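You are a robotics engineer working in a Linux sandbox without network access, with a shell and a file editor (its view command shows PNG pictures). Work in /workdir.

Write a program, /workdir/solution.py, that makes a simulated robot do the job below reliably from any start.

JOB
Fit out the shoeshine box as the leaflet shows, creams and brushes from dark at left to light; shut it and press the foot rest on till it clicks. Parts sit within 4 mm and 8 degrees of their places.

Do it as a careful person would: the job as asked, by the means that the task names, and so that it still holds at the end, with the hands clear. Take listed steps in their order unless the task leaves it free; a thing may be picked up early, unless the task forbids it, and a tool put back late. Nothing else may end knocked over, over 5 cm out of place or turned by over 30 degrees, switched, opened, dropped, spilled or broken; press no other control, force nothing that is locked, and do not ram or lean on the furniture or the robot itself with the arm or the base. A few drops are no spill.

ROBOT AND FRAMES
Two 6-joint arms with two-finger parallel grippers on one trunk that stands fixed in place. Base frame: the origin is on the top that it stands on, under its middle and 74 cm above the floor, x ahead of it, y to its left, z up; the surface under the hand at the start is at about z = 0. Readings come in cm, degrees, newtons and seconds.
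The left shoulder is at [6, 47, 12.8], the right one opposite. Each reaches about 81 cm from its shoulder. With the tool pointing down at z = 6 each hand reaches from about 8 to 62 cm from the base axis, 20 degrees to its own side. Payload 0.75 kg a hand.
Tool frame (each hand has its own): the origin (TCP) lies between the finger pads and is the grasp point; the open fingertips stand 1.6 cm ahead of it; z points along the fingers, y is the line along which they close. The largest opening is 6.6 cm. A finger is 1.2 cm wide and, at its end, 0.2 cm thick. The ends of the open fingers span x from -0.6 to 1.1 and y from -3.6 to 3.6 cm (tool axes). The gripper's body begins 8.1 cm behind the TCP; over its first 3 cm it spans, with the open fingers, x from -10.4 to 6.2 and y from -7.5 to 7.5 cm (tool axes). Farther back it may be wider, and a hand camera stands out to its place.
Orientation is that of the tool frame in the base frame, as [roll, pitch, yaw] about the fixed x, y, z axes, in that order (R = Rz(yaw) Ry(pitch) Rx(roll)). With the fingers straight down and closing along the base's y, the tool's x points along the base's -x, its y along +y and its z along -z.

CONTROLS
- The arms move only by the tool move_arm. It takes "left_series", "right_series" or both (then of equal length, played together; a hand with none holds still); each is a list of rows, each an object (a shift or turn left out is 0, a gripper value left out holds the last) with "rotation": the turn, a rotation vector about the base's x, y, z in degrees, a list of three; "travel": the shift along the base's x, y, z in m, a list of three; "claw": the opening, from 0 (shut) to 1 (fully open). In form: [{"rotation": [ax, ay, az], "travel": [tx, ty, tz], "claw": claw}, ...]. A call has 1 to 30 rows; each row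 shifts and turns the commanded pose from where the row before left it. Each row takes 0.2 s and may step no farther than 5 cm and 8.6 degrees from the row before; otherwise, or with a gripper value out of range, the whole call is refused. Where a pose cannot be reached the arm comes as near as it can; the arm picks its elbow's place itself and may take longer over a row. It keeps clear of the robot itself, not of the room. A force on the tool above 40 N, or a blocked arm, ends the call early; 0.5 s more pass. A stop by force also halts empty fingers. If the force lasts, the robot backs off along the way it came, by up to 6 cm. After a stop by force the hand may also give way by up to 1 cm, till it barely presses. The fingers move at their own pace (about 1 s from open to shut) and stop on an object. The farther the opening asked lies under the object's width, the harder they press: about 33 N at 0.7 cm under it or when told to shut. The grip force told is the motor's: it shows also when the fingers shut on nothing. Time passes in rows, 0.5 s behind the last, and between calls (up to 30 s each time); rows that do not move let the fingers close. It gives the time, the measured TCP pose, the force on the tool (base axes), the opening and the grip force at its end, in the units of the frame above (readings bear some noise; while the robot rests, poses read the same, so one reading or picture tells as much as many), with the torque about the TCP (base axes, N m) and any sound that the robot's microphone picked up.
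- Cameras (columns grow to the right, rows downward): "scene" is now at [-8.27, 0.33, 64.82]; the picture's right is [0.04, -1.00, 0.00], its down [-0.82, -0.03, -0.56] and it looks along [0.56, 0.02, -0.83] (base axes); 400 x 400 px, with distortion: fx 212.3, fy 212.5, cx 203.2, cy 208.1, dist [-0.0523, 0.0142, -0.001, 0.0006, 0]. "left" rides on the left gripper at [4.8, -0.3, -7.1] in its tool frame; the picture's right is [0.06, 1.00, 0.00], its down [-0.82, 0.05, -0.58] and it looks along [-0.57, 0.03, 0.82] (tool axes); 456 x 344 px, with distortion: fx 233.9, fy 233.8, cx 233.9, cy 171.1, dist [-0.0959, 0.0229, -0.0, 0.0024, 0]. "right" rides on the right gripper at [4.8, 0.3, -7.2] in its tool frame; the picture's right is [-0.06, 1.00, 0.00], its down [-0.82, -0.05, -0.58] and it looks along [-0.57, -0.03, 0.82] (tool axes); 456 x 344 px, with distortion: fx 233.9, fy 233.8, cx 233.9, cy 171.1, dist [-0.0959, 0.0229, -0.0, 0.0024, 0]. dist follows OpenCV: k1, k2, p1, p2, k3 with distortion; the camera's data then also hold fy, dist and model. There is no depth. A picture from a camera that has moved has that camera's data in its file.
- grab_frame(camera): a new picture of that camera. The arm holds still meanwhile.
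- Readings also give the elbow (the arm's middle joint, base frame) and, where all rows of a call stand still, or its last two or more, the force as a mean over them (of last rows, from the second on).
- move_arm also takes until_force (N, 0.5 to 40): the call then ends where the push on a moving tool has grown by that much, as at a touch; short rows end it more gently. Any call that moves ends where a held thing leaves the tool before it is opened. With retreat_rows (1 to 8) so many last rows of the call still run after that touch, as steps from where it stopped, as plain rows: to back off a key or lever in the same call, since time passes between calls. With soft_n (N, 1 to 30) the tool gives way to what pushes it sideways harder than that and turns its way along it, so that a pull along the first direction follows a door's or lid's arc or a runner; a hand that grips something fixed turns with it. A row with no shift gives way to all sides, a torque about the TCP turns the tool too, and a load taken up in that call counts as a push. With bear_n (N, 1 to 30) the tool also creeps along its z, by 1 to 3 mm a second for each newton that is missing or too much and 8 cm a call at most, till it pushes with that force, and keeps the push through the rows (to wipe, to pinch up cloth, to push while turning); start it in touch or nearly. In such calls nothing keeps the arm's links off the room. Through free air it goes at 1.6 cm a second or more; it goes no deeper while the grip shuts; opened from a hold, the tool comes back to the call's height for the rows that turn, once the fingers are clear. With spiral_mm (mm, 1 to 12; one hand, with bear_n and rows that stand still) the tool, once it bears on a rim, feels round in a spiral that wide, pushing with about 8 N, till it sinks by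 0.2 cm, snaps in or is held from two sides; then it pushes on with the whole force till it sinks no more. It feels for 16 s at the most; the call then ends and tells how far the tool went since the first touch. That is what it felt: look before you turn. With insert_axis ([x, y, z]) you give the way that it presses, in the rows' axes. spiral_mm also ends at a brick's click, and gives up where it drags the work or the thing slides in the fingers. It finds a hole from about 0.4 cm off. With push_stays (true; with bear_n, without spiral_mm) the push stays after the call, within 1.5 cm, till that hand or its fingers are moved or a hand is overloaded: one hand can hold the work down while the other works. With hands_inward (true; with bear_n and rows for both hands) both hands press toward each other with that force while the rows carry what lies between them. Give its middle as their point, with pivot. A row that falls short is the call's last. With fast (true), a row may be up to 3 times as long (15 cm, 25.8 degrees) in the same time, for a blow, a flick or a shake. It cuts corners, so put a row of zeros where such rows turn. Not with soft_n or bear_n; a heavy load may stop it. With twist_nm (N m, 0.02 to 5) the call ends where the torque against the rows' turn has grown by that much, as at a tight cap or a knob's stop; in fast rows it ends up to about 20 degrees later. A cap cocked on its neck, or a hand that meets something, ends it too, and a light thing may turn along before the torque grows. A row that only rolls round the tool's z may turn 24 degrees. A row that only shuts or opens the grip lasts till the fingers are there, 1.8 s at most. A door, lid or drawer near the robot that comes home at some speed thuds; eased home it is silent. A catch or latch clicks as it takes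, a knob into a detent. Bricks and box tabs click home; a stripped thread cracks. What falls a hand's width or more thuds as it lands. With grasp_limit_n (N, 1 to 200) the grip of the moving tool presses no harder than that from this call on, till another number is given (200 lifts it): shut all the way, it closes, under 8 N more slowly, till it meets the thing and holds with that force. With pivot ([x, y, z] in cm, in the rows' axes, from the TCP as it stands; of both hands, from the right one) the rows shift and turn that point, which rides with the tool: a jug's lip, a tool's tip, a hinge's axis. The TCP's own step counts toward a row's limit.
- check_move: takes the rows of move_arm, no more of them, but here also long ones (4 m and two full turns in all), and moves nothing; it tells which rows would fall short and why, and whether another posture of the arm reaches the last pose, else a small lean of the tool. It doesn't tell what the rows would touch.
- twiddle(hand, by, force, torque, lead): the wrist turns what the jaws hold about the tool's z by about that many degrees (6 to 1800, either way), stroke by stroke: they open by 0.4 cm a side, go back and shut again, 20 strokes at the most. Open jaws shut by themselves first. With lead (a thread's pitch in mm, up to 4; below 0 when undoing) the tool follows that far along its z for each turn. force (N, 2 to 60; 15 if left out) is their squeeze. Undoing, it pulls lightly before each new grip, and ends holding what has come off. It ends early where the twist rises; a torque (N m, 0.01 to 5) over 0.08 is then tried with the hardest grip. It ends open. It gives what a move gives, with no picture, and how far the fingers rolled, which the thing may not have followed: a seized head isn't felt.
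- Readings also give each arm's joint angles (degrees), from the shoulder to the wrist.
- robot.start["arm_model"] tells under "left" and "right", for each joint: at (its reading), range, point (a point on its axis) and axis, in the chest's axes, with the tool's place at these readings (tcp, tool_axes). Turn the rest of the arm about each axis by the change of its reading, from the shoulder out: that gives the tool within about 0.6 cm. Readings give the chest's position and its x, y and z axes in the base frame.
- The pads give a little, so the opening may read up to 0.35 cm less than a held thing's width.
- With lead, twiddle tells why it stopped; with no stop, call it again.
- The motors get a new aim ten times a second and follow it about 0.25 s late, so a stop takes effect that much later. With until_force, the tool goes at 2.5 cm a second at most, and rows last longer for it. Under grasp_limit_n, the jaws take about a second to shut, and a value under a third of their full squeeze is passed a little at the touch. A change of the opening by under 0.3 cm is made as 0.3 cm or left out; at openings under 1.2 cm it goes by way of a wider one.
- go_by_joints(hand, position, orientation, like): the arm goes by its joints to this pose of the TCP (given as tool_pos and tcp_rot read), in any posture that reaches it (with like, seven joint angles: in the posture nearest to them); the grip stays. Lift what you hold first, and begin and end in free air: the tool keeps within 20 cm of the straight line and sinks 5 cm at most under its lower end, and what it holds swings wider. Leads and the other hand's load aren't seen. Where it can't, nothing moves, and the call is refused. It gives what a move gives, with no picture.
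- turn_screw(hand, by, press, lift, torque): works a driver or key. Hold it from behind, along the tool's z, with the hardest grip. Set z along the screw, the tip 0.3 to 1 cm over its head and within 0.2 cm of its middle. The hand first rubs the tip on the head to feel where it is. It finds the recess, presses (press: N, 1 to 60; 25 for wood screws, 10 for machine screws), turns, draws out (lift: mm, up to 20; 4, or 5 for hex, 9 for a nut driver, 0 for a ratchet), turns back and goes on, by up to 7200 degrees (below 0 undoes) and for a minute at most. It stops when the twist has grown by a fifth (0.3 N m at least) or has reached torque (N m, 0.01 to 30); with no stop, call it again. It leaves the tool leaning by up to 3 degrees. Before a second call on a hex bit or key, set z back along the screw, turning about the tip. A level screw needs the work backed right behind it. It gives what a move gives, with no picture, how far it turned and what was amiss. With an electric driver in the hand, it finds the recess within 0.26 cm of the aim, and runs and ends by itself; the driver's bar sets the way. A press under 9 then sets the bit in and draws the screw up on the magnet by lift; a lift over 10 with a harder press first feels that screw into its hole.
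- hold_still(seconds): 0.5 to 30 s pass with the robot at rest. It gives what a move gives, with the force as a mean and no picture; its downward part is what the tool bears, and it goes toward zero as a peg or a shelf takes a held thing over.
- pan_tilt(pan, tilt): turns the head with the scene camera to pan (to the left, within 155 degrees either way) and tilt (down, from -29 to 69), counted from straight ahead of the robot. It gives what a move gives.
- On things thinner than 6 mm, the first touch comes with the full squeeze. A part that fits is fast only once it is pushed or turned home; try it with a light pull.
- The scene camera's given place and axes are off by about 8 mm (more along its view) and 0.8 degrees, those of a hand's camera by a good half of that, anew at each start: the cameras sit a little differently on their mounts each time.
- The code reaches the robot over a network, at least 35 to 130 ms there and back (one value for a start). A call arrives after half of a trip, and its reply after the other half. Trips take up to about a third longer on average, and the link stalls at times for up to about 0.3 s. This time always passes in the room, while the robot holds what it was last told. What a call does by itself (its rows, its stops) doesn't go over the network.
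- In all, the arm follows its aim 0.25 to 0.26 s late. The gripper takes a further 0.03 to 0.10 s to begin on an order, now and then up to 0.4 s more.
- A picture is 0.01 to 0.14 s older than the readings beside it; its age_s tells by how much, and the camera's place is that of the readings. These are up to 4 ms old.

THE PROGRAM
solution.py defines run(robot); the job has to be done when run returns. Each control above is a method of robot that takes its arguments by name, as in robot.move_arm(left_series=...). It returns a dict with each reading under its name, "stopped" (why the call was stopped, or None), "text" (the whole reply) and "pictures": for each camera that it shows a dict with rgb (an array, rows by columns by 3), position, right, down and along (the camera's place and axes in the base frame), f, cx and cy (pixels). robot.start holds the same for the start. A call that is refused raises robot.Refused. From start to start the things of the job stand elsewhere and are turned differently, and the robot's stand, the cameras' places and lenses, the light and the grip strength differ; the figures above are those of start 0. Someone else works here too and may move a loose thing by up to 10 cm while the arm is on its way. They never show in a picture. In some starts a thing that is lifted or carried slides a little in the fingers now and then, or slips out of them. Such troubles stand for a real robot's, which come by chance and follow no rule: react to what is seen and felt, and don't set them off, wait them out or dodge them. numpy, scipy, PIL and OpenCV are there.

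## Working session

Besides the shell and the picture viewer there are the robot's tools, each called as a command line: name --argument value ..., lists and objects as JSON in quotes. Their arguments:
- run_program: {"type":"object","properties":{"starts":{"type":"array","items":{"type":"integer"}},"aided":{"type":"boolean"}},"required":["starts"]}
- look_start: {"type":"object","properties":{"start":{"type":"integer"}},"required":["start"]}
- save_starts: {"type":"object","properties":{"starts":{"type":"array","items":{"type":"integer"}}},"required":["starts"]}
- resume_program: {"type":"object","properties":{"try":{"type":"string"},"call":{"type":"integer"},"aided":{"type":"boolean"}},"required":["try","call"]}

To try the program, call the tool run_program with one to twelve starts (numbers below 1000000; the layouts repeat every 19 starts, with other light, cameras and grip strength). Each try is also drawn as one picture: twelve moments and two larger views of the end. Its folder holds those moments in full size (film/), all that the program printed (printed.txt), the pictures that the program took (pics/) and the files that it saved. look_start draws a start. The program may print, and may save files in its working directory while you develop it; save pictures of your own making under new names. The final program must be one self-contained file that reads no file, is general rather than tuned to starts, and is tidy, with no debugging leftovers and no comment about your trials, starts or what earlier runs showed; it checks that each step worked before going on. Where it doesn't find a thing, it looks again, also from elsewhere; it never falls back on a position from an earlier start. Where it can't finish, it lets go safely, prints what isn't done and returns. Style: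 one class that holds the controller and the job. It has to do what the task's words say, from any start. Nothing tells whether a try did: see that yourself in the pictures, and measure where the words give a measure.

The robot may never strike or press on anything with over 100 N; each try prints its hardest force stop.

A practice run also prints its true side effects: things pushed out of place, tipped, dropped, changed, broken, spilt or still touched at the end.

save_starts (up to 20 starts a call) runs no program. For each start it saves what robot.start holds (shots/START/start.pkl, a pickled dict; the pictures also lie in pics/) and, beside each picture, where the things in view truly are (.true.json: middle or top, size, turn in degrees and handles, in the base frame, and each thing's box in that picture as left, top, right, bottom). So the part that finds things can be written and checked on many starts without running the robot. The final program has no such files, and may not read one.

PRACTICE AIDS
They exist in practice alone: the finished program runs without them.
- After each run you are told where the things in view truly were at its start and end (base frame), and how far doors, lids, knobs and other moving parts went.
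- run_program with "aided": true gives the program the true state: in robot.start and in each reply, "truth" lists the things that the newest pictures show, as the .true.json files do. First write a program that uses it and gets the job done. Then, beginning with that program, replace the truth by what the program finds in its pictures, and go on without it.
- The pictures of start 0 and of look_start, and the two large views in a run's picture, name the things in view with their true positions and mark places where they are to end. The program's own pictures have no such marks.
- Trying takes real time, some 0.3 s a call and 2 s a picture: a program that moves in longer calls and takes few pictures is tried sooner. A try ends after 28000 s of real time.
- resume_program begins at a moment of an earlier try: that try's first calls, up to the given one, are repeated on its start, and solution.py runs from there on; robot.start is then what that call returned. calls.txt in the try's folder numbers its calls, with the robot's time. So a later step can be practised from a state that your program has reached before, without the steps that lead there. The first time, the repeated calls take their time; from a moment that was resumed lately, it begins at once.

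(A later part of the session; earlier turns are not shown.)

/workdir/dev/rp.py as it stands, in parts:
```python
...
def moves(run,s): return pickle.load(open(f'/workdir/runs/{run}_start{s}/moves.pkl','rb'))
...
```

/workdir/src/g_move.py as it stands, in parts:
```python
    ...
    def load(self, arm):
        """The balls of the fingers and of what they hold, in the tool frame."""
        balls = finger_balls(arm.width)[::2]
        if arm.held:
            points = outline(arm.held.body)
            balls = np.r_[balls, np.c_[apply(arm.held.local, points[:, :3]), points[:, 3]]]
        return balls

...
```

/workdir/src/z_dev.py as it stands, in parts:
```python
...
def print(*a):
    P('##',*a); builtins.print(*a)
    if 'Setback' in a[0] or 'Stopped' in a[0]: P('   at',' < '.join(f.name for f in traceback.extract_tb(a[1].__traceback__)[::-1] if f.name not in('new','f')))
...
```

```bash
cd /workdir && cat dev/exp2.py; cat runs/024_start51/dev.txt | tail -30; cat runs/024_start51/printed.txt | tail; tail -40 runs/024_start51/calls.txt | cut -c1-250; ls runs/024_start51; cat src/z_dev.py
```

```text
s.now=8; rng=np.random.default_rng(1); R=[]
posts=[(1,(43,50,49,20,56,-56)),(0,(-40,51,48,-41,77,89)),(1,(56,41,59,-15,65,46)),(0,(-43,43,55,-10,83,94))]
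for side,q in posts:
    arm=s.arms[side]; T0=links(arm,np.array(q,float))[2]; T0[2,3]=10.5
    s.park(arm.other); s.set_opening(arm,1.5); s.travel(arm,solve(arm,shifted(T0,4*Z))); P('POST',desc(T0),solve(arm,T0).round())
    for rep_ in range(3):
      for V in (0,1.5,2.5):
        T=shifted(T0,np.r_[rng.normal(size=2)*.3,0]); s.drive(arm,np.linspace(arm.angles,solve(arm,shifted(T,np.array([-1,rng.normal()*2,6]))),9),2); s.glide(arm,shifted(T,np.r_[rng.normal(size=2)*.15,4])); s.glide(arm,shifted(T,np.r_[rng.normal(size=2)*.07,1.3]))
        goal=solve(arm,T); above=solve(arm,shifted(T,(1.2 if V==0 else .8)*Z)); sg=np.where(goal>=above,1,-1); sg[1]=1
        above=above-V*PLAY*sg
        if V: above[1]=min(above[1],goal[1]-V*PLAY[1])
        E=[]
        for k in range(4):
            if k:
                lead=arm.lead; s.drive(arm,np.linspace(arm.angles,above,5),1); arm.lead=lead
            up=(arm.pose-T)[:3,3]
            s.drive(arm,np.linspace(arm.angles,goal,5),1); E.append(np.r_[(arm.pose-T)[:3,3],up,arm.angles-goal])
        R.append((side,q,V,np.array(E))); P(V,np.array(E)[:,:3].ravel())
        pickle.dump(R,open('exp.pkl','wb'))
POST p[49.7  1.5 10.5] z[ 0.12  0.5  -0.86] cam[ 0.1 -0.9 -0.5] [ 43.  49.  42.  18.  63. -53.]
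0 [ 0.11 -0.09  0.41  0.14  0.01  0.22 -0.2   0.06 -0.02  0.08  0.   -0.3 ]
1.5 [-0.05 -0.08 -0.01  0.1  -0.16  0.39  0.14  0.    0.15 -0.02  0.05  0.27]
2.5 [ 0.02 -0.01 -0.08 -0.04 -0.09  0.42  0.13  0.01  0.36  0.11 -0.04  0.14]
Traceback (most recent call last):
  File "solution.py", line 2409, in run
    if EXP: exec(open(EXP).read(),{**globals(),'job':job,'s':job}); raise KeyboardInterrupt
            ~~~~^^^^^^^^^^^^^^^^^^^^^^^^^^^^^^^^^^^^^^^^^^^^^^^^^^
  File "<string>", line 8, in <module>
  File "solution.py", line 2332, in new
    r=old(self,*a,**k)
  File "solution.py", line 1626, in drive
    raise RuntimeError(f"the {arm.name} arm is held back")
RuntimeError: the right arm is held back
END 582 1039.8 1
 ~~~~^^^^^^^^^^^^^^^^^^^^^^^^^^^^^^^^^^^^^^^^^^^^^^^^^^
  File "<string>", line 8, in <module>
  File "solution.py", line 2332, in new
    r=old(self,*a,**k)
  File "solution.py", line 1626, in drive
    raise RuntimeError(f"the {arm.name} arm is held back")
RuntimeError: the right arm is held back

543 978.6 s move_arm
544 978.7 s grab_frame
545 982.8 s move_arm
546 982.8 s grab_frame
547 986.3 s move_arm
548 990.3 s move_arm
549 990.4 s grab_frame
550 991.8 s move_arm
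551 996.4 s move_arm
552 997.8 s move_arm
553 999.1 s move_arm
554 1000.7 s move_arm
555 1001.9 s move_arm
556 1003.0 s move_arm
557 1004.1 s move_arm
558 1005.1 s move_arm
559 1006.3 s move_arm
560 1007.9 s move_arm
561 1009.0 s move_arm
562 1010.8 s move_arm
563 1012.4 s move_arm
564 1013.9 s move_arm
565 1015.1 s move_arm
566 1016.5 s move_arm
567 1017.9 s move_arm
568 1019.0 s move_arm
569 1020.4 s move_arm
570 1021.8 s move_arm
571 1023.2 s move_arm
572 1024.8 s move_arm
573 1026.0 s move_arm
574 1027.9 s move_arm
575 1028.8 s move_arm
576 1030.4 s move_arm
577 1032.0 s move_arm
578 1033.5 s move_arm
579 1035.1 s move_arm
580 1036.4 s move_arm
581 1038.0 s move_arm
582 1039.8 s move_arm
calls.txt
dev.txt
exp.pkl
film
film.png
log.pkl
moves.pkl
pics
printed.txt
solution.py


# DEV HOOKS
import pickle, time, traceback, os, builtins
np.set_printoptions(precision=2, suppress=True, linewidth=200)
J=ShoeshineJob
LOG=[]; MOVES=[]
OUT=open('dev.txt','w',buffering=1)
def P(*a): builtins.print(*a,file=OUT)
def print(*a):
    P('##',*a); builtins.print(*a)
    if 'Setback' in a[0] or 'Stopped' in a[0]: P('   at',' < '.join(f.name for f in traceback.extract_tb(a[1].__traceback__)[::-1] if f.name not in('new','f')))
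class Spy:
    def __init__(s,r): s.r=r; s.start=pickle.load(open('/workdir/shots/0/start.pkl','rb')) if CKPT else r.start; s.Refused=r.Refused; s.n=0; s.last={}; s.pic=None; s.clock=0; s.dropped=set(); s.fuse=None; s.rng=np.random.default_rng(int(abs(np.sum(s.start['pictures']['scene']['position']))*1e4))
    def __getattr__(s,k):
        def f(**kw):
            job=s.job; hand=k=='move_arm' and next(iter(kw))[:-7]; arm=hand and job.arms[HANDS.index(hand)]; forced=False
            if arm and arm.held and job.now in DROPS and job.now not in s.dropped and 'travel' in kw[hand+'_series'][0]:
                rows=[dict(x) for x in kw[hand+'_series']]; s.fuse=s.fuse if s.fuse is not None else int(s.rng.integers(3,19))
                if s.fuse<len(rows):
                    rows=rows[:s.fuse+3]; rows[s.fuse]['claw']=min((arm.width+.9)/WIDEST,1); s.r.move_arm(**{hand+'_series':rows}); s.n+=1
                    kw={hand+'_series':[{'claw':0}]}; s.dropped.add(job.now); s.fuse=None; forced=True
                else: s.fuse-=len(rows)
            s.n+=1; r=getattr(s.r,k)(**kw)
            if forced: r['stopped']='forced drop'
            s.clock=r.get('clock',s.clock)
            if k=='grab_frame': s.pic=r
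            else:
                s.last=r
                extra=[l for l in r['text'].split('\n') if not l.startswith(('clock','left_','right_','chest','head')) and 'joints allow' not in l and 'stops so far' not in l and 'hardest press' not in l]
                if r['stopped'] or extra: P('  !!',s.n,k,r['stopped'],' | '.join(extra)[:300],[r[h+'_wrist_force'] for h in HANDS])
            return r
        return f
def wrap(name,after=None,before=None):
    old=getattr(J,name)
    def new(self,*a,**k):
        if before: before(self,*a,**k)
        r=old(self,*a,**k)
        if after: after(self,r,*a,**k)
        return r
    setattr(J,name,new)
def bname(t): return next((k for k,v in {**SHAPES,**{'+'+k:v for k,v in STANDS.items()}}.items() if v is t.body),'*'+t.kind)
def unname(n): return STANDS[n[1:]] if n[0]=='+' else shape(SHAPES[n[1:]].solids+STANDS[n[1:]].solids) if n[0]=='*' else SHAPES[n]
def rel(s,t):
    T=s.place_of(t)
    try: S=s.seat_of(s.now)
    except RuntimeError: return twist(T)
    return twist(inv(S)@T) if norm(S[:3,3]-T[:3,3])<12 else twist(T)
def after_look(self,cam,eye,last=None,keen=False):
    r=self.robot.pic
    LOG.append(dict(n=self.robot.n,eye=eye.name,C=self.place_of(eye),pic={k:v for k,v in r['pictures'][eye.name].items() if k!='rgb'},truth=r.get('truth'),last=last and last.kind,step=self.now,
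        things=[(t.kind,bname(t),self.place_of(t),t.quality) for t in self.things],
        arms=[(a.angles,a.width,a.pose,a.fore_pose,a.upper_pose,a.errors,a.reading) for a in self.arms]))
    b=[t.quality for t in self.things if t.kind=='box']; d=lambda q: q if q is None else '%.2f'%q
    P('  look',self.robot.n,eye.name,'box',b and d(b[0]),'|',last and 'q '+str(d(last.quality)),last and rel(self,last),'bad:',[t.kind for t in self.things[1:] if t.quality==0 and t.kind not in('stand','leaflet')])
def desc(T): return 'p%s z%s cam%s'%(T[:3,3].round(1),T[:3,2].round(2),T[:3,0].round(1))
def save(self):
    r=self.robot; self.robot=None; tr=self.troubles; self.troubles=None; N=[t for t in self.nodes if hasattr(t,'body')]; B=[t.body for t in N]; names=[bname(t) for t in N]
    L=[a.lens.image for a in self.arms]
    for a in self.arms: a.lens.image=None
    for t,n in zip(N,names): t.body=n
    pickle.dump(self.__dict__,open('ckpt%d.pkl'%r.n,'wb'))
    for t,b in zip(N,B): t.body=b
    for a,l in zip(self.arms,L): a.lens.image=l
    self.robot=r; self.troubles=tr
def before_step(self,step):
    self.now=step; P('STEP',step,STEPS[step][0],'call',self.robot.n,'clock',self.robot.clock,'cpu',round(time.process_time())); save(self)
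    if step>LAST: raise KeyboardInterrupt
J.now=0
wrap('look',after_look); wrap('do_step',before=before_step)
wrap('recover',before=lambda s: (P('RECOVER',s.robot.n),s.surveyed and save(s)))
wrap('adopt',lambda s,r,e,t,f: P(' adopt',s.robot.n,e.name,t.kind,twist(s.place_of(t)).round(1),'q%.2f g%.1f sh%.2f sc%.0f'%(f.quality,f.seen.gain,f.seen.share,f.score) if hasattr(f,'quality') else 'together sc%.0f c%s tilt %.0f TRUE %s'%(f.score,apply(f.place,t.body.centre)[0].round(1),angle_between(f.place[:3,2],Z),[(x['centre'],x['tilt']) for x in s.robot.pic.get('truth') or [] if x['name'].split()[-1]==t.kind.split()[-1] and norm(x['centre']-apply(f.place,t.body.centre)[0])<5])))
wrap('spot_again',lambda s,r,*a: r is not None and P('  hint',r.round(1)))
_work=J.work
def work(s):
    while True:
        _work(s)
        if not DROPS or len(s.done)==len(STEPS): return
        step=min(set(range(len(STEPS)))-s.done); P('SKIP',step,STEPS[step][0],s.missing()); s.withdraw_hands(); s.setbacks=0; s.inspections=[]
        if any(a.held for a in s.arms) or set(s.missing())&set(LARGE[:3]): return
        for k in s.missing():
            WANTED[k]=sum(t.kind==k for t in s.things); s.done.update(sorted(i for i,x in enumerate(STEPS) if x[0]==k and i not in s.done)[WANTED[k]-sum(x[0]==k and i in s.done for i,x in enumerate(STEPS)):])
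        s.done.add(step)
        if step==9: s.done.add(10)
J.work=work
if DROPS: SETBACKS=4
wrap('forget',before=lambda s,t: P(' forget',s.robot.n,t.kind,twist(s.place_of(t)).round(1)))
wrap('survey',lambda s,r: [P(' found',t.kind,twist(s.place_of(t))[[0,1,5]].round(1),'votes %.0f'%t.votes) for t in s.things if t.kind in WANTED])
wrap('take_hold',before=lambda s,r: P(' plan',r.arm.name,'%.2f'%r.cost,desc(s.place_of(r.thing)@r.tool),solve(r.arm,s.place_of(r.thing)@r.tool).round()))
wrap('attach',lambda s,r,p,h: P(' holds',s.robot.n,p.arm.name,'width',p.arm.width,'miss',twist(h@p.grip)))
wrap('line_up',before=lambda s,th,st,rel: P(' put',th.parent.name,twist(rel),desc(s.seat_of(st)@rel@inv(th.local)),solve(th.parent,s.seat_of(st)@rel@inv(th.local)).round()))
wrap('plan_handover',lambda s,r,th,st: P(' way %.2f'%r.cost,*((desc(inv(th.local)),'->',desc(r.grip),'at',twist(r.part).round()) if r.cost<1e9 else ())))
def after_move(tag):
    def f(s,r,arm,*a,**k):
        if arm.held and norm(s.seat_of(s.now)[:3,3]-s.place_of(arm.held)[:3,3])<12:
            P('   ',tag,s.robot.n,rel(s,arm.held),'F',s.robot.last[arm.name+'_wrist_force'],arm.width)
        elif tag=='nudge' and arm.width<.1: P('    press',s.robot.n,arm.pose[:3,3],'F',s.robot.last[arm.name+'_wrist_force'])
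    return f
wrap('feel_in',lambda s,r,*a: P('  felt',r,'h %.2f'%s.heights(*a[:2]).max(),'box',twist(s.place_of(s.thing('box')))[[0,1,5]]))
wrap('sits_well',lambda s,r,t: P('  sits',r,'%.2f'%s.misplacement(t),rel(s,t)))
for _t in('wiggle','nudge','glide'): wrap(_t,after_move(_t))
wrap('drive',lambda s,r,a,path,pace: MOVES.append((s.robot.n,a.name,a.command.copy(),a.reading.copy(),a.side.copy(),a.held and a.held.kind,pace,a.lead.copy(),path[-1]-a.angles)))
wrap('set_opening',lambda s,r,a,w: w==0 and P('  shut',s.robot.n,a.name,a.width))
wrap('anchor',lambda s,r,a: P(' anchor',s.robot.n,a.name,a.command-a.reading,a.lead,s.robot.last[a.name+'_joint angles']))
wrap('wide_fit',lambda s,r,cam,eye,t,*a: r and t.kind in WANTED and P('  wide',s.robot.n,eye.name,t.kind,'q%.2f leap %.1f'%(r.quality,r.leap),twist(inv(inv(s.place_of(eye))@s.place_of(t))@r.pose)))
def run(robot):
    job=J(Spy(robot)); job.robot.job=job
    try:
        if CKPT:
            r=job.robot; d=job.__dict__; job.__dict__={**d,**pickle.load(open(CKPT,'rb'))}; job.troubles=d['troubles']; job.moved=job.moved if isinstance(job.moved,set) else set(); job.robot=r; r.n=int(CKPT.split('ckpt')[-1][:-4]); J.raise_arms=lambda s: None
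            for t in job.nodes:
                if hasattr(t,'body'): t.body=unname(t.body)
            if not RECOVER:
                old=J.recover; J.recover=lambda s: setattr(J,'recover',old)
        if EXP: exec(open(EXP).read(),{**globals(),'job':job,'s':job}); raise KeyboardInterrupt
        if SKIP: wrap('survey',lambda s,r: (s.done.update(SKIP),s.inspections.pop(0)))
        job.run()
    except KeyboardInterrupt: pass
    except Exception: traceback.print_exc(file=OUT); builtins.print(traceback.format_exc()[-300:])
    P('END',job.robot.n,job.robot.clock,round(time.process_time()))
    pickle.dump(LOG,open('log.pkl','wb')); pickle.dump(MOVES,open('moves.pkl','wb')); OUT.close()
```

```bash
cd /workdir && python3 -c "
import pickle,numpy as np
np.set_printoptions(precision=2,suppress=True,linewidth=220)
for r in ('023','024'):
    M=pickle.load(open('runs/%s_start51/moves.pkl'%r,'rb'))
    for n,a,c,rd,side,held,pace,lead,err in M: print(n,a[0],'cmd-read',c-rd,'lead',lead,'err',err,'rd',rd.round())
    print()
"
```

```text
551 r cmd-read [ 0.42 -0.41 -1.57 -0.21  0.28  0.07] lead [ 0.25 -1.01 -1.08 -0.07  0.49  0.24] err [ 0.01  0.18 -0.68  0.1   0.17 -0.77] rd [50. 50. 42. -5. 51. 43.]
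554 r cmd-read [ 0.43 -0.67 -0.46 -0.33 -0.09  0.58] lead [ 0.25 -1.27 -0.95 -0.19  0.12  0.4 ] err [ 0.01 -0.26  0.13 -0.12 -0.38  0.16] rd [50. 51. 45. -6. 48. 43.]
555 r cmd-read [ 0.42 -0.88  0.23 -0.3  -0.76  0.66] lead [ 0.25 -1.41 -0.47 -0.17 -0.35  0.46] err [-0.01 -0.21  0.69  0.03 -0.67  0.08] rd [50. 51. 46. -6. 47. 44.]
567 r cmd-read [ 0.38 -0.43 -1.78  0.02  0.36  0.05] lead [ 0.21 -1.03 -1.29 -0.12  0.15  0.23] err [-0.04  0.38 -0.82  0.05  0.5  -0.24] rd [52. 51. 32. -6. 60. 44.]
569 r cmd-read [-0.06 -2.62 -0.12 -0.15 -0.22 -0.03] lead [ 0.12 -2.03 -0.61 -0.29 -0.01  0.14] err [-0.09 -1.    0.68 -0.18 -0.16 -0.08] rd [51. 51. 41. -6. 52. 44.]
572 r cmd-read [-0.01 -3.02  0.96 -0.52 -1.24  0.54] lead [ 0.17 -2.43  0.47 -0.38 -1.03  0.36] err [ 0.05 -0.4   1.07 -0.08 -1.03  0.22] rd [51. 51. 45. -6. 48. 44.]
573 r cmd-read [ 0.07 -2.53  0.14 -0.4  -0.51  0.95] lead [ 0.22 -2.08 -0.1  -0.3  -0.52  0.65] err [ 0.08  0.49 -0.82  0.12  0.73  0.41] rd [51. 50. 48. -6. 45. 44.]

551 r cmd-read [-0.11 -0.56 -1.4   0.12  0.25  0.27] lead [ 0.06 -1.15 -0.91 -0.02  0.04  0.45] err [-0.18  0.04 -0.5   0.16 -0.28 -0.56] rd [ 43.  49.  34.  19.  69. -49.]
552 r cmd-read [ 0.46 -0.22 -2.32 -0.03  0.69  0.59] lead [ 0.29 -0.82 -1.83  0.11  0.48  0.42] err [ 0.22  0.33 -0.92  0.13  0.44 -0.03] rd [ 44.  51.  27.  18.  73. -46.]
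553 r cmd-read [-0.13 -2.46 -0.4   0.46 -0.27 -0.17] lead [ 0.05 -1.87 -0.89  0.32 -0.06  0.  ] err [-0.24 -1.06  0.93  0.21 -0.55 -0.42] rd [ 44.  51.  31.  18.  70. -48.]
554 r cmd-read [-0.1  -2.36 -0.71  0.05  0.1   0.26] lead [ 0.08 -1.76 -1.2  -0.09  0.31  0.43] err [ 0.03  0.1  -0.31 -0.41  0.37  0.43] rd [ 43.  49.  39.  20.  64. -51.]
555 r cmd-read [-0.01 -1.94 -0.81  0.18  0.19  0.27] lead [ 0.14 -1.47 -1.27  0.    0.38  0.44] err [ 0.09  0.42 -0.11  0.13  0.09  0.01] rd [ 43.  49.  41.  20.  61. -52.]
556 r cmd-read [ 0.07 -0.6  -1.48  0.11  0.26  0.75] lead [ 0.21 -1.28 -1.08  0.18  0.15  0.53] err [ 0.1   0.27  0.27  0.25 -0.33  0.13] rd [ 43.  49.  38.  19.  64. -51.]
557 r cmd-read [ 0.32 -1.09  0.07  0.48 -0.25 -0.21] lead [ 0.14 -1.62 -0.68  0.24  0.08  0.11] err [ 0.   -0.22  0.84  0.34 -0.42 -0.47] rd [ 43.  50.  40.  20.  62. -51.]
558 r cmd-read [ 0.26 -2.06 -1.68  0.23  0.28  0.5 ] lead [ 0.1  -1.51 -1.04  0.14  0.08  0.26] err [-0.05  0.16 -0.52 -0.15 -0.01  0.22] rd [ 43.  49.  39.  20.  64. -51.]
559 r cmd-read [ 0.27 -2.24 -0.15  0.   -0.48  0.02] lead [ 0.11 -1.64 -0.65 -0.03 -0.17  0.17] err [-0.04 -0.02  0.04 -0.38 -0.35  0.08] rd [ 43.  49.  41.  20.  62. -52.]
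560 r cmd-read [ 0.23 -1.81 -0.83 -0.1   0.12  0.53] lead [ 0.07 -1.34 -0.44  0.02 -0.11  0.3 ] err [-0.06  0.42  0.3   0.06  0.08  0.19] rd [ 43.  49.  38.  19.  64. -51.]
561 r cmd-read [ 0.22 -1.01 -0.79  0.42  0.45  0.11] lead [ 0.07 -1.61 -1.09  0.18  0.41  0.25] err [-0.07  0.03 -0.63  0.3   0.82  0.11] rd [ 43.  49.  42.  20.  61. -52.]
562 r cmd-read [ 0.35  0.28 -3.26  0.16  1.27  0.81] lead [ 0.18 -0.32 -2.77  0.3   1.06  0.63] err [ 0.11  1.29 -1.69  0.12  0.65  0.39] rd [ 44.  49.  29.  18.  73. -47.]
563 r cmd-read [-0.15 -0.56 -1.36  0.26  0.46  0.19] lead [ 0.07 -0.91 -2.13  0.17  0.78  0.44] err [-0.16 -0.84  0.92 -0.18 -0.4  -0.27] rd [ 43.  52.  30.  19.  70. -49.]
564 r cmd-read [-0.12 -3.16  0.97  0.28 -0.99 -0.25] lead [ 0.05 -2.57  0.48  0.14 -0.78 -0.07] err [-0.02 -1.66  2.61 -0.03 -1.57 -0.52] rd [ 43.  51.  36.  20.  65. -51.]
565 r cmd-read [-0.09 -2.6  -0.17  0.09 -0.24  0.06] lead [ 0.09 -2.01 -0.66 -0.05 -0.03  0.23] err [ 0.04  0.56 -1.14 -0.19  0.75  0.31] rd [ 43.  49.  43.  20.  61. -52.]
566 r cmd-read [-0.01 -2.46 -0.86 -0.13  0.07  0.71] lead [ 0.14 -1.91 -0.46 -0.01 -0.11  0.44] err [ 0.07  0.14  0.28  0.07 -0.11  0.3 ] rd [ 43.  48.  39.  19.  63. -51.]
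567 r cmd-read [ 0.34 -0.71 -0.82  0.33  0.17  0.18] lead [ 0.15 -1.51 -1.12  0.12  0.25  0.32] err [ 0.08  0.7  -0.66  0.25  0.41  0.12] rd [ 43.  49.  42.  20.  61. -52.]
568 r cmd-read [-0.24 -2.26 -0.94  0.29 -0.06  0.32] lead [-0.   -1.62 -0.65  0.34 -0.12  0.19] err [-0.21 -0.16  0.67  0.31 -0.53 -0.18] rd [ 43.  49.  38.  19.  64. -51.]
569 r cmd-read [ 0.09 -1.32  0.41  0.2  -0.59  0.11] lead [ 0.23 -1.79 -0.39  0.08 -0.19  0.29] err [ 0.12 -0.4   1.03 -0.06 -0.64 -0.04] rd [ 43.  50.  40.  20.  62. -52.]
570 r cmd-read [ 0.06 -2.49 -0.61 -0.04 -0.1   0.59] lead [ 0.24 -1.87 -0.2   0.09 -0.27  0.38] err [ 0.01 -0.11  0.27  0.02 -0.12  0.12] rd [ 43.  48.  39.  19.  63. -51.]
571 r cmd-read [ 0.33 -0.71 -0.44  0.26  0.15  0.12] lead [ 0.17 -1.45 -0.77  0.1   0.19  0.29] err [-0.08  0.49 -0.54  0.04  0.55  0.  ] rd [ 43.  49.  42.  20.  61. -52.]
572 r cmd-read [ 0.44 -1.78 -2.32 -0.26  0.88  1.09] lead [ 0.27 -1.19 -1.83 -0.12  0.67  0.92] err [ 0.09  0.26 -1.07 -0.22  0.47  0.62] rd [ 44.  47.  34.  19.  70. -48.]
573 r cmd-read [-0.08 -0.48 -0.89  0.29  0.11  0.43] lead [ 0.14 -1.11 -1.52  0.07  0.42  0.7 ] err [-0.18  0.11  0.45  0.27 -0.36 -0.31] rd [ 44.  49.  34.  19.  69. -49.]
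574 r cmd-read [-0.09 -2.2  -1.01  0.08  0.63  0.5 ] lead [ 0.08 -1.6  -1.5  -0.06  0.84  0.67] err [-0.06 -0.5   0.01 -0.13  0.41 -0.03] rd [ 44.  49.  40.  20.  63. -51.]
575 r cmd-read [-0.03 -2.49 -0.57 -0.04  0.23  0.29] lead [ 0.13 -1.81 -1.19 -0.15  0.56  0.53] err [ 0.07 -0.3   0.44 -0.12 -0.4  -0.21] rd [ 43.  49.  42.  20.  61. -52.]
576 r cmd-read [ 0.05 -2.7  -1.08 -0.34  0.01  0.97] lead [ 0.2  -2.01 -0.77 -0.18  0.03  0.72] err [ 0.1  -0.3   0.6  -0.05 -0.76  0.27] rd [ 43.  47.  39.  19.  63. -51.]
577 r cmd-read [ 0.28 -0.67 -0.93  0.25  0.23  0.17] lead [ 0.11 -1.42 -1.35  0.03  0.48  0.4 ] err [-0.03  0.54 -0.23  0.26 -0.12 -0.18] rd [ 43.  48.  43.  20.  61. -52.]
578 r cmd-read [-0.19 -2.27 -1.13  0.08  0.24  0.39] lead [ 0.03 -1.6  -0.85  0.16  0.16  0.27] err [-0.12 -0.25  0.71  0.19 -0.45 -0.19] rd [ 43.  47.  39.  19.  63. -51.]
579 r cmd-read [ 0.37 -0.67 -0.61  0.08  0.31  0.13] lead [ 0.17 -1.31 -1.17 -0.03  0.51  0.33] err [ 0.09  0.15  0.25 -0.09  0.04 -0.09] rd [ 43.  48.  42.  20.  61. -52.]
580 r cmd-read [ 0.08 -2.61 -0.69 -0.17 -0.43  0.8 ] lead [ 0.23 -1.8  -0.49 -0.03 -0.29  0.54] err [ 0.08 -0.7   0.97  0.01 -1.15  0.29] rd [ 43.  48.  39.  19.  64. -51.]
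581 r cmd-read [ 0.47 -0.95  0.05  0.07 -0.26  0.35] lead [ 0.3  -1.55 -0.44 -0.07 -0.05  0.53] err [ 0.12 -0.24  0.73 -0.03 -0.56  0.2 ] rd [ 43.  49.  42.  20.  61. -52.]
```

```bash
cd /workdir && cat src/a_geo.py && cat src/f_job.py
```

```text
"""Fit out the shoeshine box with two arms.

Lengths are in cm and angles in degrees; poses are 4 x 4 matrices. One Kalman
filter holds the poses of all things and the errors of the arms and cameras.
It is fed by fitting the edges of small solid models to the pictures. Grasps,
hand-overs and paths are searched against the same models.
"""
from collections import Counter
from functools import lru_cache
from types import SimpleNamespace

import cv2
import numpy as np
from scipy.linalg import block_diag
from scipy.spatial import ConvexHull
from scipy.spatial.transform import Rotation

HANDS = ("left", "right")
X, Y, Z = np.eye(3)


# ---------------------------------------------------------------- geometry

def pose(rotation=np.eye(3), position=(0, 0, 0)):
    rotation, position = np.asarray(rotation, float), np.asarray(position, float)
    T = np.zeros(np.broadcast_shapes(rotation.shape[:-2], position.shape[:-1]) + (4, 4))
    T[..., :3, :3], T[..., :3, 3], T[..., 3, 3] = rotation, position, 1
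    return T


def turn(axis, degrees):
    """Rotation matrices about the coordinate axis 0, 1 or 2."""
    angle = np.radians(degrees)
    R = np.zeros(np.shape(angle) + (3, 3))
    i, j = (axis + 1) % 3, (axis + 2) % 3
    R[..., axis, axis] = 1
    R[..., i, i] = R[..., j, j] = np.cos(angle)
    R[..., j, i], R[..., i, j] = np.sin(angle), -np.sin(angle)
    return R


def at(x=0.0, y=0.0, z=0.0, yaw=0.0):
    return pose(turn(2, yaw), (x, y, z))


def inv(T):
    R = np.swapaxes(T[..., :3, :3], -1, -2)
    return pose(R, -(R @ T[..., :3, 3:])[..., 0])


def apply(T, points):
    return points @ np.swapaxes(T[..., :3, :3], -1, -2) + T[..., None, :3, 3]


def shifted(T, step):
    return pose(position=step) @ T


def motion(v):
    """The pose of a small motion: a shift and a rotation vector."""
    return pose(Rotation.from_rotvec(v[3:], degrees=True).as_matrix(), v[:3])


def twist(T):
    return np.r_[T[:3, 3], Rotation.from_matrix(T[:3, :3]).as_rotvec(degrees=True)]


def adjoint(T):
    """Carries small motions from the frame T to the frame that T is given in."""
    R, A = T[:3, :3], np.zeros((6, 6))
    A[:3, :3] = A[3:, 3:] = R
    A[:3, 3:] = np.radians(np.cross(T[:3, 3], R.T).T)
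    return A


def spread(doubt, frame=at()):
    """The covariance of small motions whose parts are independent in the given frame."""
    root = adjoint(frame) * np.array(doubt)
    return root @ root.T


def unit(v):
    return v / np.maximum(norm(v), 1e-9)[..., None]


def norm(v):
    return np.linalg.norm(v, axis=-1)


def angle_between(a, b):
    return np.degrees(np.arccos(np.clip((unit(a) * unit(b)).sum(-1), -1, 1)))


# -------------------------------------------------------------- kinematics

CRANK = 11.23  # the elbow sits this far ahead of the upper arm's beam


def arm_geometry(model, chest):
    """The shoulder's place and the lengths of the links; the listed third joint does not move."""
    points = np.array(model["point"])
    return SimpleNamespace(shoulder=points[1] + chest, upper=norm(points[3] - points[1]),
                           fore=norm(points[5] - points[3]), hand=norm(model["tcp"] - points[5]))


def links(arm, q):
    """Poses of the upper arm, the forearm and the tool for joint angles q."""
    R1 = turn(2, q[..., 0]) @ turn(1, q[..., 1])
    R2 = R1 @ turn(1, q[..., 2] - 90)
    R3 = R2 @ turn(0, q[..., 3]) @ turn(1, q[..., 4]) @ turn(0, q[..., 5]) @ turn(1, 90)
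    elbow = arm.shoulder + arm.upper * R1 @ turn(1, CRANK)[:, 2]
    tip = elbow + arm.fore * R2[..., 0] + arm.hand * R3[..., 2]
    return pose(R1, arm.shoulder), pose(R2, elbow), pose(R3, tip)


def solve(arm, T):
    """Joint angles for tool poses, with the elbow up and the wrist bent down."""
    wrist = T[..., :3, 3] - arm.hand * T[..., :3, 2] - arm.shoulder
    azimuth = np.degrees(np.arctan2(wrist[..., 1], wrist[..., 0]))
    cosine = (norm(wrist) ** 2 - arm.upper ** 2 - arm.fore ** 2) / (2 * arm.upper * arm.fore)
    bend = np.arccos(np.clip(cosine, -1, 1))
    slope = (np.arctan2(norm(wrist[..., :2]), wrist[..., 2])
             - np.arctan2(arm.fore * np.sin(bend), arm.upper + arm.fore * np.cos(bend)))
    shoulder, elbow = np.degrees(slope) - CRANK, np.degrees(bend) + CRANK
    forearm = turn(2, azimuth) @ turn(1, shoulder + elbow - 90)
    M = np.swapaxes(forearm, -1, -2) @ T[..., :3, :3] @ turn(1, -90)
    hand = (np.arctan2(M[..., 1, 0], -M[..., 2, 0]), np.arccos(np.clip(M[..., 0, 0], -1, 1)),
            np.arctan2(M[..., 0, 1], M[..., 0, 2]))
    return np.stack([azimuth, shoulder, elbow, *np.degrees(hand)], -1)


# ------------------------------------------------------------- the controller

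PLAY = 0.7 * np.array([0.25, 0.85, 0.7, 0.2, 0.3, 0.25])  # how far friction holds each joint back
ARM_DOUBT = (1, 1, 1, 3, 3, 3, 1)  # the offsets of the six joints, and the sag
DRIFT = 0.12 ** 2 * np.array([0.3, 0.5, 0.5, 1, 1, 1, 0.1])  # the variance that a long move adds to these
MOUNT_DOUBT = (0.28, 0.28, 0.4, 0.45, 0.45, 0.45)
HEAD_DOUBT = (0.6, 0.6, 0.9, 0.7, 0.7, 0.7)
PARKED = np.array([0, -5, 72, 0, 85, 0])
GAZES = ((0, 56), (0, 66), (0, 44), (30, 56), (-30, 56))
PUSH = 1.1  # how far the hand is commanded beyond a touch while it feels a part in
SETBACKS = 8  # for one step, before the job is given up


def sag(arm, q):
    """How hard the hand's weight pulls on each joint."""
    heights = links(arm, q[..., None, :] + 0.01 * np.eye(7, 6, -1))[2][..., 2, 3]
    return (heights[..., :1] - heights[..., 1:]) / 0.01


def tool_reading(reply, name):
    rotation = Rotation.from_euler("xyz", reply[name + "_tcp_rot"], degrees=True)
    return pose(rotation.as_matrix(), reply[name + "_tool_pos"])


def foot_corners(body):
    return body.half * np.array([(1, 1, 0), (-1, 1, 0), (1, -1, 0), (-1, -1, 0)])


def outline(body, count=120):
    """Some points on a body's edges, as balls of no size."""
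    points = body.samples[::max(1, len(body.samples) // count), 0]
    return np.c_[points, np.zeros(len(points))]


def has_slid(thing, planned):
    return norm(twist(at(*-PINCH) @ thing.local @ inv(planned) @ at(*PINCH)) / (0.5, 0.5, 0.5, 4, 4, 4)) > 1


def in_hand(thing, slide, swing, rock=0.0):
    """The covariance of a held part's pose: it may slide and swing between the pads, and rock if it is round."""
    rock += 0.3 * swing * (thing.body.solids[0].form == "drum")
    return spread((slide, 0.06 * rock, slide, rock, swing, rock), inv(thing.local) @ at(*PINCH))


class ShoeshineJob:
    """Keeps track of the scene, moves the arms and works through the leaflet's steps.

    Whatever goes wrong raises a RuntimeError; the hands then draw back, the scene is
    looked over again, and the step goes on from where things are."""

    def __init__(self, robot):
        self.robot, start = robot, robot.start
        self.random = np.random.default_rng(0)
        self.covariance, self.nodes, self.things = np.zeros((0, 0)), [], []
        self.done, self.setbacks, self.clicked = set(), 0, False
        self.inspections = [range(LID_STEP), range(LID_STEP, len(STEPS))]
        self.troubles = (RuntimeError, ValueError, LookupError, robot.Refused)
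        self.moved, self.posts, self.last_seen, self.reached_for, self.surveyed = set(), [], None, None, False
        self.arms = [self.add_arm(name, start) for name in HANDS]
        self.arms[0].other, self.arms[1].other = self.arms[::-1]
        given = camera(start["pictures"]["scene"]).given
        self.head = self.add_node(None, given, spread(HEAD_DOUBT), name="scene", given=given)
        self.add_thing("table", SHAPES["table"], at(), np.zeros((6, 6)))

    # ------------------------------------------------------------ the filter

    def extend(self, covariance):
        size = len(self.covariance)
        self.covariance = block_diag(self.covariance, covariance)
        return slice(size, len(self.covariance))

    def add_node(self, parent, local, covariance, **fields):
        """A frame whose uncertain pose is given in its parent's frame."""
        node = SimpleNamespace(parent=parent, local=local, index=self.extend(covariance), **fields)
        self.nodes.append(node)
        return node

    def add_thing(self, kind, body, local, covariance):
        """A thing that was lost comes back as the same frame, so what sits on it comes along."""
        lost = [node for node in self.nodes if getattr(node, "kind", None) == kind and node.lost]
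        thing = lost[0] if lost else self.add_node(None, local, covariance, kind=kind)
        thing.body, thing.step, thing.lost, thing.sure = body, None, False, kind not in WANTED
        thing.misses, thing.votes, thing.quality = 0, 0.0, None
        self.things.append(thing)
        return thing

    def forget(self, thing):
        """A thing is not where it was thought to be, and has to be found again."""
        self.last_seen = apply(self.place_of(thing), thing.body.centre)[0]
        self.things = [other for other in self.things if other is not thing]
        self.done.discard(thing.step)
        thing.lost = True

    def thing(self, kind):
        for thing in self.things:
            if thing.kind == kind:
                return thing
        raise RuntimeError(f"the {kind} is not to be seen")

    def missing(self):
        return list(WANTED - Counter(thing.kind for thing in self.things))

    def in_doubt(self):
        """The kinds of things that are missing, unsure or moved; with a part in hand, only the large ones."""
        kinds = {*self.missing(), *(thing.kind for thing in self.things if not thing.sure), *self.moved}
        return sorted(kinds & set(LARGE if any(arm.held for arm in self.arms) else WANTED))

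    def add_arm(self, name, start):
        arm = arm_geometry(start["arm_model"][name], np.array(start["chest position"]))
        arm.name, arm.held, arm.width = name, None, start[name + "_gripper_width"]
        arm.index, arm.errors = self.extend(np.diag(np.square(ARM_DOUBT))), np.zeros(7)
        arm.reading = arm.command = solve(arm, tool_reading(start, name))
        arm.lead, arm.side, arm.adrift = np.zeros(6), np.zeros(6), True
        arm.lens = camera(start["pictures"][name])
        arm.mount = inv(tool_reading(start, name)) @ arm.lens.given
        arm.eye = self.add_node(arm, arm.mount, spread(MOUNT_DOUBT), name=name)
        self.refresh(arm)
        return arm

    def offsets(self, arm, q):
        return arm.errors[:6] + arm.errors[6] * sag(arm, q)

    def refresh(self, arm):
        """Where the arm truly is, and how that depends on its errors."""
        arm.angles = arm.reading + self.offsets(arm, arm.reading)
        arm.upper_pose, arm.fore_pose, arm.pose = links(arm, arm.angles)
        moved = links(arm, arm.angles + 0.001 * np.eye(6))[2] @ inv(arm.pose)
        rates = np.array([twist(T) for T in moved]).T / 0.001
        arm.slopes = np.c_[rates, rates @ sag(arm, arm.reading)]

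    def note(self, arm, tool):
        """Take in a new reading of the tool's pose; the offsets drift as the joints move."""
        reading = solve(arm, tool)
        self.loosen(arm, np.diag(DRIFT * min(norm(reading - arm.reading) / 60, 1)))
        arm.reading = reading
        self.refresh(arm)

    def is_arm(self, node):
        return any(node is arm for arm in self.arms)

    def place_of(self, node):
        if node is None:
            return at()
        return node.pose if self.is_arm(node) else self.place_of(node.parent) @ node.local

    def slopes(self, node):
        """How a frame moves, in the base frame, with the filter's errors."""
        if node is None:
            return np.zeros((6, len(self.covariance)))
        H = self.slopes(None if self.is_arm(node) else node.parent)
        H[:, node.index] = node.slopes if self.is_arm(node) else adjoint(self.place_of(node))
        return H

    def relative_slopes(self, node, other):
        return adjoint(inv(self.place_of(node))) @ (self.slopes(node) - self.slopes(other))

    def reset(self, thing, parent, local, covariance):
        thing.parent, thing.local = parent, local
        self.covariance[thing.index] = self.covariance[:, thing.index] = 0
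        self.covariance[thing.index, thing.index] = covariance

    def loosen(self, thing, covariance):
        self.covariance[thing.index, thing.index] += covariance

    def update(self, H, root, u, information):
        change, self.covariance = learnt(self.covariance, H, root, u, information)
        for node in self.nodes:
            node.local = node.local @ motion(change[node.index])
        for arm in self.arms:
            arm.errors = arm.errors + change[arm.index]
            self.refresh(arm)

    # ---------------------------------------------------------------- seeing

    def bodies(self, *without):
        return [(t.body, self.place_of(t)) for t in self.things if all(t is not w for w in without)]

    def arm_bodies(self, arm, grown=0.0):
        return [(fingers_shape(round(arm.width, 1), grown), arm.pose), (link_shape(PALM, 3 * grown), arm.pose),
                (link_shape(FOREARM, 6 * grown), arm.fore_pose),
                (link_shape(UPPER_ARM, 6 * grown), arm.upper_pose)]

    def robot_in_view(self, eye):
        return [item for arm in self.arms
                for item in (self.arm_bodies(arm, 0.06)[:1] if arm.eye is eye else self.arm_bodies(arm, 0.25))]

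    def scenery(self, eye, *without):
        """All that a camera may see, in its own frame."""
        return seen_from(self.place_of(eye), self.bodies(*without) + self.robot_in_view(eye))

    def stray(self, thing):
        """The covariance of what may have happened to a thing unnoticed."""
        if self.is_arm(thing.parent):
            return in_hand(thing, 0.6, 9)
        if thing.parent and HANDLING[thing.kind].gate:
            return spread((0.15, 0.15, 1.0, 4, 1.5, 1), at(*thing.body.centre))
        doubt = (0.4, 0.4, 1.0, 4, 4, 4) if thing.parent else (0.9, 0.9, 0.02, 0.1, 0.1, 3)
        return lying(thing.body, self.place_of(thing), doubt)

    def mishaps(self, thing):
        """Poses far from the expected one: a held part may have swung, a seated one may have stuck."""
        if self.is_arm(thing.parent):
            return at(*PINCH) @ pose(turn(1, np.outer((1, -1), (20, 40, 60, 80)).ravel())) @ at(*-PINCH) @ thing.local
        return shifted(thing.local, np.outer((2, 4), Z)) if thing.parent else []

    def fit_to(self, cam, eye, thing, others, extra=0):
        """Fit a thing to a picture within its doubt; a fit far beyond that has no merit."""
        H, T = self.relative_slopes(thing, eye), inv(self.place_of(eye)) @ self.place_of(thing)
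        blur = 0.012 + (0.003 if eye is self.head else 0.0012) * norm(apply(T, thing.body.centre)[0])
        noise = spread([blur] * 3 + [np.degrees(blur / norm(thing.body.half))] * 3, at(*thing.body.centre))
        fit = align(cam, thing.body, T, H @ self.covariance @ H.T + noise + extra, others)
        if fit:
            fit.slopes, fit.start, fit.leap = H, thing.local, fit.u @ fit.u
            fit.merit = fit.quality * (fit.leap < 25)
        return fit

    def wide_fit(self, cam, eye, thing, others, starts, bar):
        """The best fit from some poses with much doubt, if it beats a bar and the colours agree."""
        expected, fits = thing.local, []
        for start in starts:
            thing.local = start
            fits.append(self.fit_to(cam, eye, thing, others, self.stray(thing)))
        thing.local = expected
        fit = max((f for f in fits if f and f.amount > 10), key=lambda f: f.merit - 0.01 * f.leap, default=None)
        if not fit or fit.merit - 0.01 * fit.leap < bar:
            return None
        old, new = (evidence(cam, thing.body, T, others).gain
                    for T in (inv(self.place_of(eye)) @ self.place_of(thing), fit.pose))
        return fit if new > old - 0.15 else None

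    def may_wander(self, thing, eye):
        """Whether a thing is loose and this camera could tell where it went; only the head sees all the leaflet."""
        return thing.parent is None and thing.kind != "board" and (thing.kind != "leaflet" or eye is self.head)

    def measure(self, cam, eye, thing, keen=False):
        """Learn from a thing's fit, searching more widely if it is poor; its quality is None if little shows.

        Held and seated parts are searched for widely only in a keen look, one that is taken for their sake."""
        others = self.scenery(eye, thing)
        fit = self.fit_to(cam, eye, thing, others)
        merit = fit.merit if fit else 0.0
        poor = fit and fit.amount > 10 and merit < 0.42
        if keen and self.is_arm(thing.parent) or poor and (keen or self.may_wander(thing, eye)):
            starts = (thing.local, *(self.mishaps(thing) if keen and merit < 0.42 else ()))
            bar = max(0.44, merit + 0.1) if keen else max(0.55, merit + 0.2)
            if wider := self.wide_fit(cam, eye, thing, others, starts, bar):
                fit, merit, thing.local = wider, wider.merit, wider.start
                self.loosen(thing, self.stray(thing))
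        if merit > 0.33:
            self.update(fit.slopes, fit.root, fit.u, fit.information)
        thing.quality = merit * (merit > 0.33) if fit and fit.amount > 8 else None

    def look(self, eye, last=None, keen=False):
        """Take a picture and measure all things in it, the surest first and the one that matters last."""
        cam = camera(self.robot.grab_frame(camera=eye.name)["pictures"][eye.name])
        if eye is self.head:
            eye.local, eye.given = cam.given @ inv(eye.given) @ eye.local, cam.given
        else:
            self.note(eye.parent, cam.given @ inv(eye.parent.mount))
        balance(cam, self.scenery(eye))
        for thing in sorted(self.things[1:], key=lambda t: (t is last, t.kind != "box", -norm(t.body.half))):
            self.measure(cam, eye, thing, keen and thing is last)
        for thing in [thing for thing in self.things if thing.kind in WANTED and self.may_wander(thing, eye)]:
            if thing.quality == 0:
                self.question(cam, eye, thing)
            elif thing.quality and not thing.sure and eye is not self.head:
                self.confirm(cam, eye, thing)
        return cam

    def question(self, cam, eye, thing):
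        """A loose thing does not fit the picture: see whether it stands elsewhere or is gone."""
        view, T, others = self.place_of(eye), self.place_of(thing), self.scenery(eye, thing)
        here = evidence(cam, thing.body, inv(view) @ T, others)
        if here.pixels < 60 or here.share < 0.2:
            return

        def ground(points, margin):
            return np.where(norm(points[:, :2] - T[:2, 3]) < 14 + margin, 0, -np.inf)

        rests = shifted(T, -T[:3, 3] * (1, 1, 0))[None]
        fit = find(sight(cam, view, others), thing.body, rests, ground)
        if convincing(fit, thing.kind):
            if apart(thing.body, T, fit.rest) > 1.5:
                self.moved.add(thing.kind)
                thing.sure, thing.votes = False, 0.0
            self.adopt(eye, thing, fit)
        elif here.gain < -0.3:
            thing.sure = False

    def adopt(self, eye, thing, fit):
        """Put a thing where a search has found it."""
        tilt = 0.08 if fit.rest[2, 2] > 0.999 else 2
        self.reset(thing, None, fit.rest, lying(thing.body, fit.rest, (4, 4, tilt / 4, tilt, tilt, 15)))
        H, slack = self.relative_slopes(thing, eye), 0.1 + 0.015 * norm(thing.body.half)
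        root = np.linalg.cholesky(H @ self.covariance @ H.T + spread([slack] * 3 + [1.5] * 3, at(*thing.body.centre)))
        error = twist(inv(fit.rest) @ fit.place)
        self.update(H, root, np.linalg.solve(root, error), 1e3 * np.eye(6))

    def ground(self, kinds):
        """A function for the height of the topmost of these things under points."""
        floors = [(t.body.solids[0], self.place_of(t)) for t in self.things if t.kind in kinds]

        def heights(points, margin):
            levels = np.full(len(points), -np.inf)
            for floor, T in floors:
                over = (np.abs(apply(inv(T), points) - floor.centre)[:, :2] < floor.half[:2] + margin).all(1)
                levels[over] = np.maximum(levels[over], T[2, 3] + floor.centre[2] + floor.half[2])
            return levels
        return heights

    def sought(self, kind):
        """The body, the attitudes and the ground with which a missing thing is searched for."""
        if kind in ("board", "leaflet") or kind == "box" and self.surveyed:
            return SHAPES[kind], at()[None], self.ground(["table"] + ["board"] * (kind == "box"))
        if self.surveyed:
            return SHAPES[kind], rests_of(kind), self.ground(("table", "board", "box", "lid"))
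        body = shape(SHAPES[kind].solids + STANDS[kind].solids) if kind in STANDS else SHAPES[kind]
        return body, at()[None], self.ground(["board"])

    def spot(self, cam, eye, kinds):
        """Search a picture for missing things; the best explanations are taken first."""
        while kinds := [kind for kind in kinds if kind in self.missing()]:
            seen = sight(cam, self.place_of(eye), self.scenery(eye))
            wants = {kind: self.sought(kind) for kind in kinds}
            fits = {kind: find(seen, *wants[kind]) for kind in kinds}
            kinds = sorted((k for k in kinds if convincing(fits[k], k)), key=lambda k: -fits[k].score)
            for kind in kinds:
                body, fit = wants[kind][0], fits[kind]
                if kind == kinds[0] or evidence(cam, body, fit.pose, self.scenery(eye)).gain > 0.7 * fit.seen.gain:
                    self.adopt(eye, self.add_thing(kind, body, fit.rest, np.zeros((6, 6))), fit)

    def spot_again(self, pictures, eye):
        """Search the latest pictures together for missing things; gives a place worth another look, if any."""
        while self.missing():
            sights = [sight(cam, view, seen_from(view, self.bodies() + robot)) for cam, view, robot in pictures]
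            fits = [(fit, kind) for kind in self.missing()
                    if (fit := find_together(sights, *self.sought(kind))) and fit.promising]
            if not fits:
                break
            fit, kind = max(fits, key=lambda each: each[0].score)
            if not fit.sure or fit.views < 3:
                return apply(fit.place, SHAPES[kind].centre)[0]
            thing = self.add_thing(kind, SHAPES[kind], fit.rest, np.zeros((6, 6)))
            self.adopt(eye, thing, fit)
            thing.sure = True
        return None

    def confirm(self, cam, eye, thing):
        """Judge a thing by a further picture, also the other way round."""
        seen = SimpleNamespace(cam=cam, view=self.place_of(eye), others=self.scenery(eye, thing))
        T = self.place_of(thing)
        fit, two_ways = judge(seen, thing.body, T), apart(thing.body, T, turned_round(thing.body, T)) > 0.6
        turned = two_ways and judge(seen, thing.body, turned_round(thing.body, T))
        if fit and turned:
            thing.votes += fit.score - turned.score
            if thing.votes < 0:
                thing.votes, fit = -thing.votes, turned
                self.adopt(eye, thing, fit)
        thing.sure = convincing(fit, thing.kind, 0.6) and (not two_ways or thing.votes > 0.1 * fit.score)

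    def check_mount(self, arm, cam):
        """The open fingers show where the camera sits on the hand."""
        H = -adjoint(inv(arm.pose)) @ (self.slopes(arm.eye) - self.slopes(arm))
        fit = align(cam, fingers_shape(round(arm.width, 2), sections=2), inv(arm.eye.local),
                    H @ self.covariance @ H.T + spread([0.02] * 3 + [0.1] * 3), [])
        if fit and fit.quality > 0.3:
            self.update(H, fit.root, fit.u, fit.information)

    def go_and_see(self, target, last=None):
        """Bring a free hand's camera high over a point, not where it has just been, and take a picture."""
        obstacles = self.bodies() + [(OVER_BOARD, self.place_of(self.thing("board")))]
        best = (np.inf, None, None)
        for arm in (arm for arm in self.arms if not arm.held):
            tools = viewpoints(arm.eye.local, target, (23, 28), (10, 25, 40)).reshape(-1, 4, 4)
            costs = (reach_cost(arm, [tools], WIDEST, obstacles, (1.5, 4)) + self.random.uniform(0, 0.6, len(tools))
                     + 0.003 * norm(solve(arm, tools) - PARKED)
                     + sum(np.exp(-(norm(tools[:, :3, 3] - post) / 12) ** 2) for post in self.posts[-3:]))
            best = min(best, (costs.min(), arm, tools[costs.argmin()]), key=lambda option: option[0])
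        if best[1] is None:
            return self.look(self.head, last, keen=True), self.head
        _, arm, tool = best
        self.posts.append(tool[:3, 3])
        self.park(arm.other)
        self.set_opening(arm, WIDEST)
        self.travel(arm, solve(arm, tool))
        return self.look(arm.eye, last, keen=True), arm.eye

    def overview(self):
        """Find the large things with the head's camera, turning the head if need be."""
        for thing in [thing for thing in self.things if thing.kind == "leaflet" and not thing.sure]:
            self.forget(thing)
        for pan, tilt in 2 * GAZES:
            if not set(LARGE[:2]) & set(self.missing()):
                return
            self.robot.pan_tilt(pan=pan, tilt=tilt)
            cam = self.look(self.head)
            for kind in LARGE:
                if kind == "board" or "board" not in self.missing():
                    self.spot(cam, self.head, [kind])
            for thing in self.things[:0:-1]:
                self.measure(cam, self.head, thing)
                thing.sure |= thing.kind in LARGE[:2]
        raise RuntimeError("the board or the leaflet is not to be seen")

    def search_points(self):
        """Where to look for missing things: near the last sight first, then all over the board."""
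        board = self.place_of(self.thing("board"))[:3, 3]
        points = [board + (x, y, 2) for x, y in ((0, 27), (0, -24), (3, 0), (9, 22), (9, -8), (-8, 25), (-8, -5))]
        if self.last_seen is not None:
            near = self.last_seen * (1, 1, 0) + np.array([(0, 0, 2), (0, 10, 2), (0, -10, 2), (9, 0, 2), (-9, 0, 2)])
            points = [*near, *points, *(board + (x, y, 0) for x in (-20, 10) for y in (-42, -15, 15, 45))]
        return points

    def take_stock(self):
        """Look around until all things are found, and each is borne out by further pictures."""
        self.overview()
        points, pictures, hint, hints = self.search_points(), [], None, 0
        for count in range(2 * len(points) + 12):
            self.overview()
            self.moved.clear()
            if not self.in_doubt():
                return
            unsure = [thing for thing in self.things if not thing.sure and thing.kind in self.in_doubt()]
            doubted = unsure[0] if unsure and (count >= 3 or self.surveyed or not self.missing()) else None
            if doubted:
                target = apply(self.place_of(doubted), doubted.body.centre)[0]
            elif hint is not None and hints < 4:
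                target, hints = hint, hints + 1
            else:
                target, points, hints = points[0], points[1:] + points[:1], 0
            cam, eye = self.go_and_see(target, doubted)
            if doubted and not doubted.sure:
                doubted.misses += 1
                if doubted.misses > (2 if doubted.quality else 0):
                    self.forget(doubted)
                    points = self.search_points() if self.surveyed else points
            if self.surveyed:
                pictures = pictures[-3:] + [(cam, self.place_of(eye), self.robot_in_view(eye))]
                hint = self.spot_again(pictures, eye)
            else:
                if eye.parent:
                    self.check_mount(eye.parent, cam)
                self.spot(cam, eye, list(WANTED))
        raise RuntimeError("not found: " + ", ".join(self.in_doubt()))

    def survey(self):
        """Find everything for the first time; from then on a stand is a thing of its own."""
        for arm in self.arms:
            self.check_mount(arm, arm.lens)
        self.take_stock()
        for thing in [thing for thing in self.things if thing.kind in STANDS]:
            thing.body = SHAPES[thing.kind]
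            self.add_thing("stand", STANDS[thing.kind], thing.local, spread((0.15, 0.15, 0.02, 0.1, 0.1, 0.5)))
        self.surveyed = True

    def check_scene(self):
        if self.in_doubt():
            raise RuntimeError("not where it was: " + ", ".join(self.in_doubt()))
```

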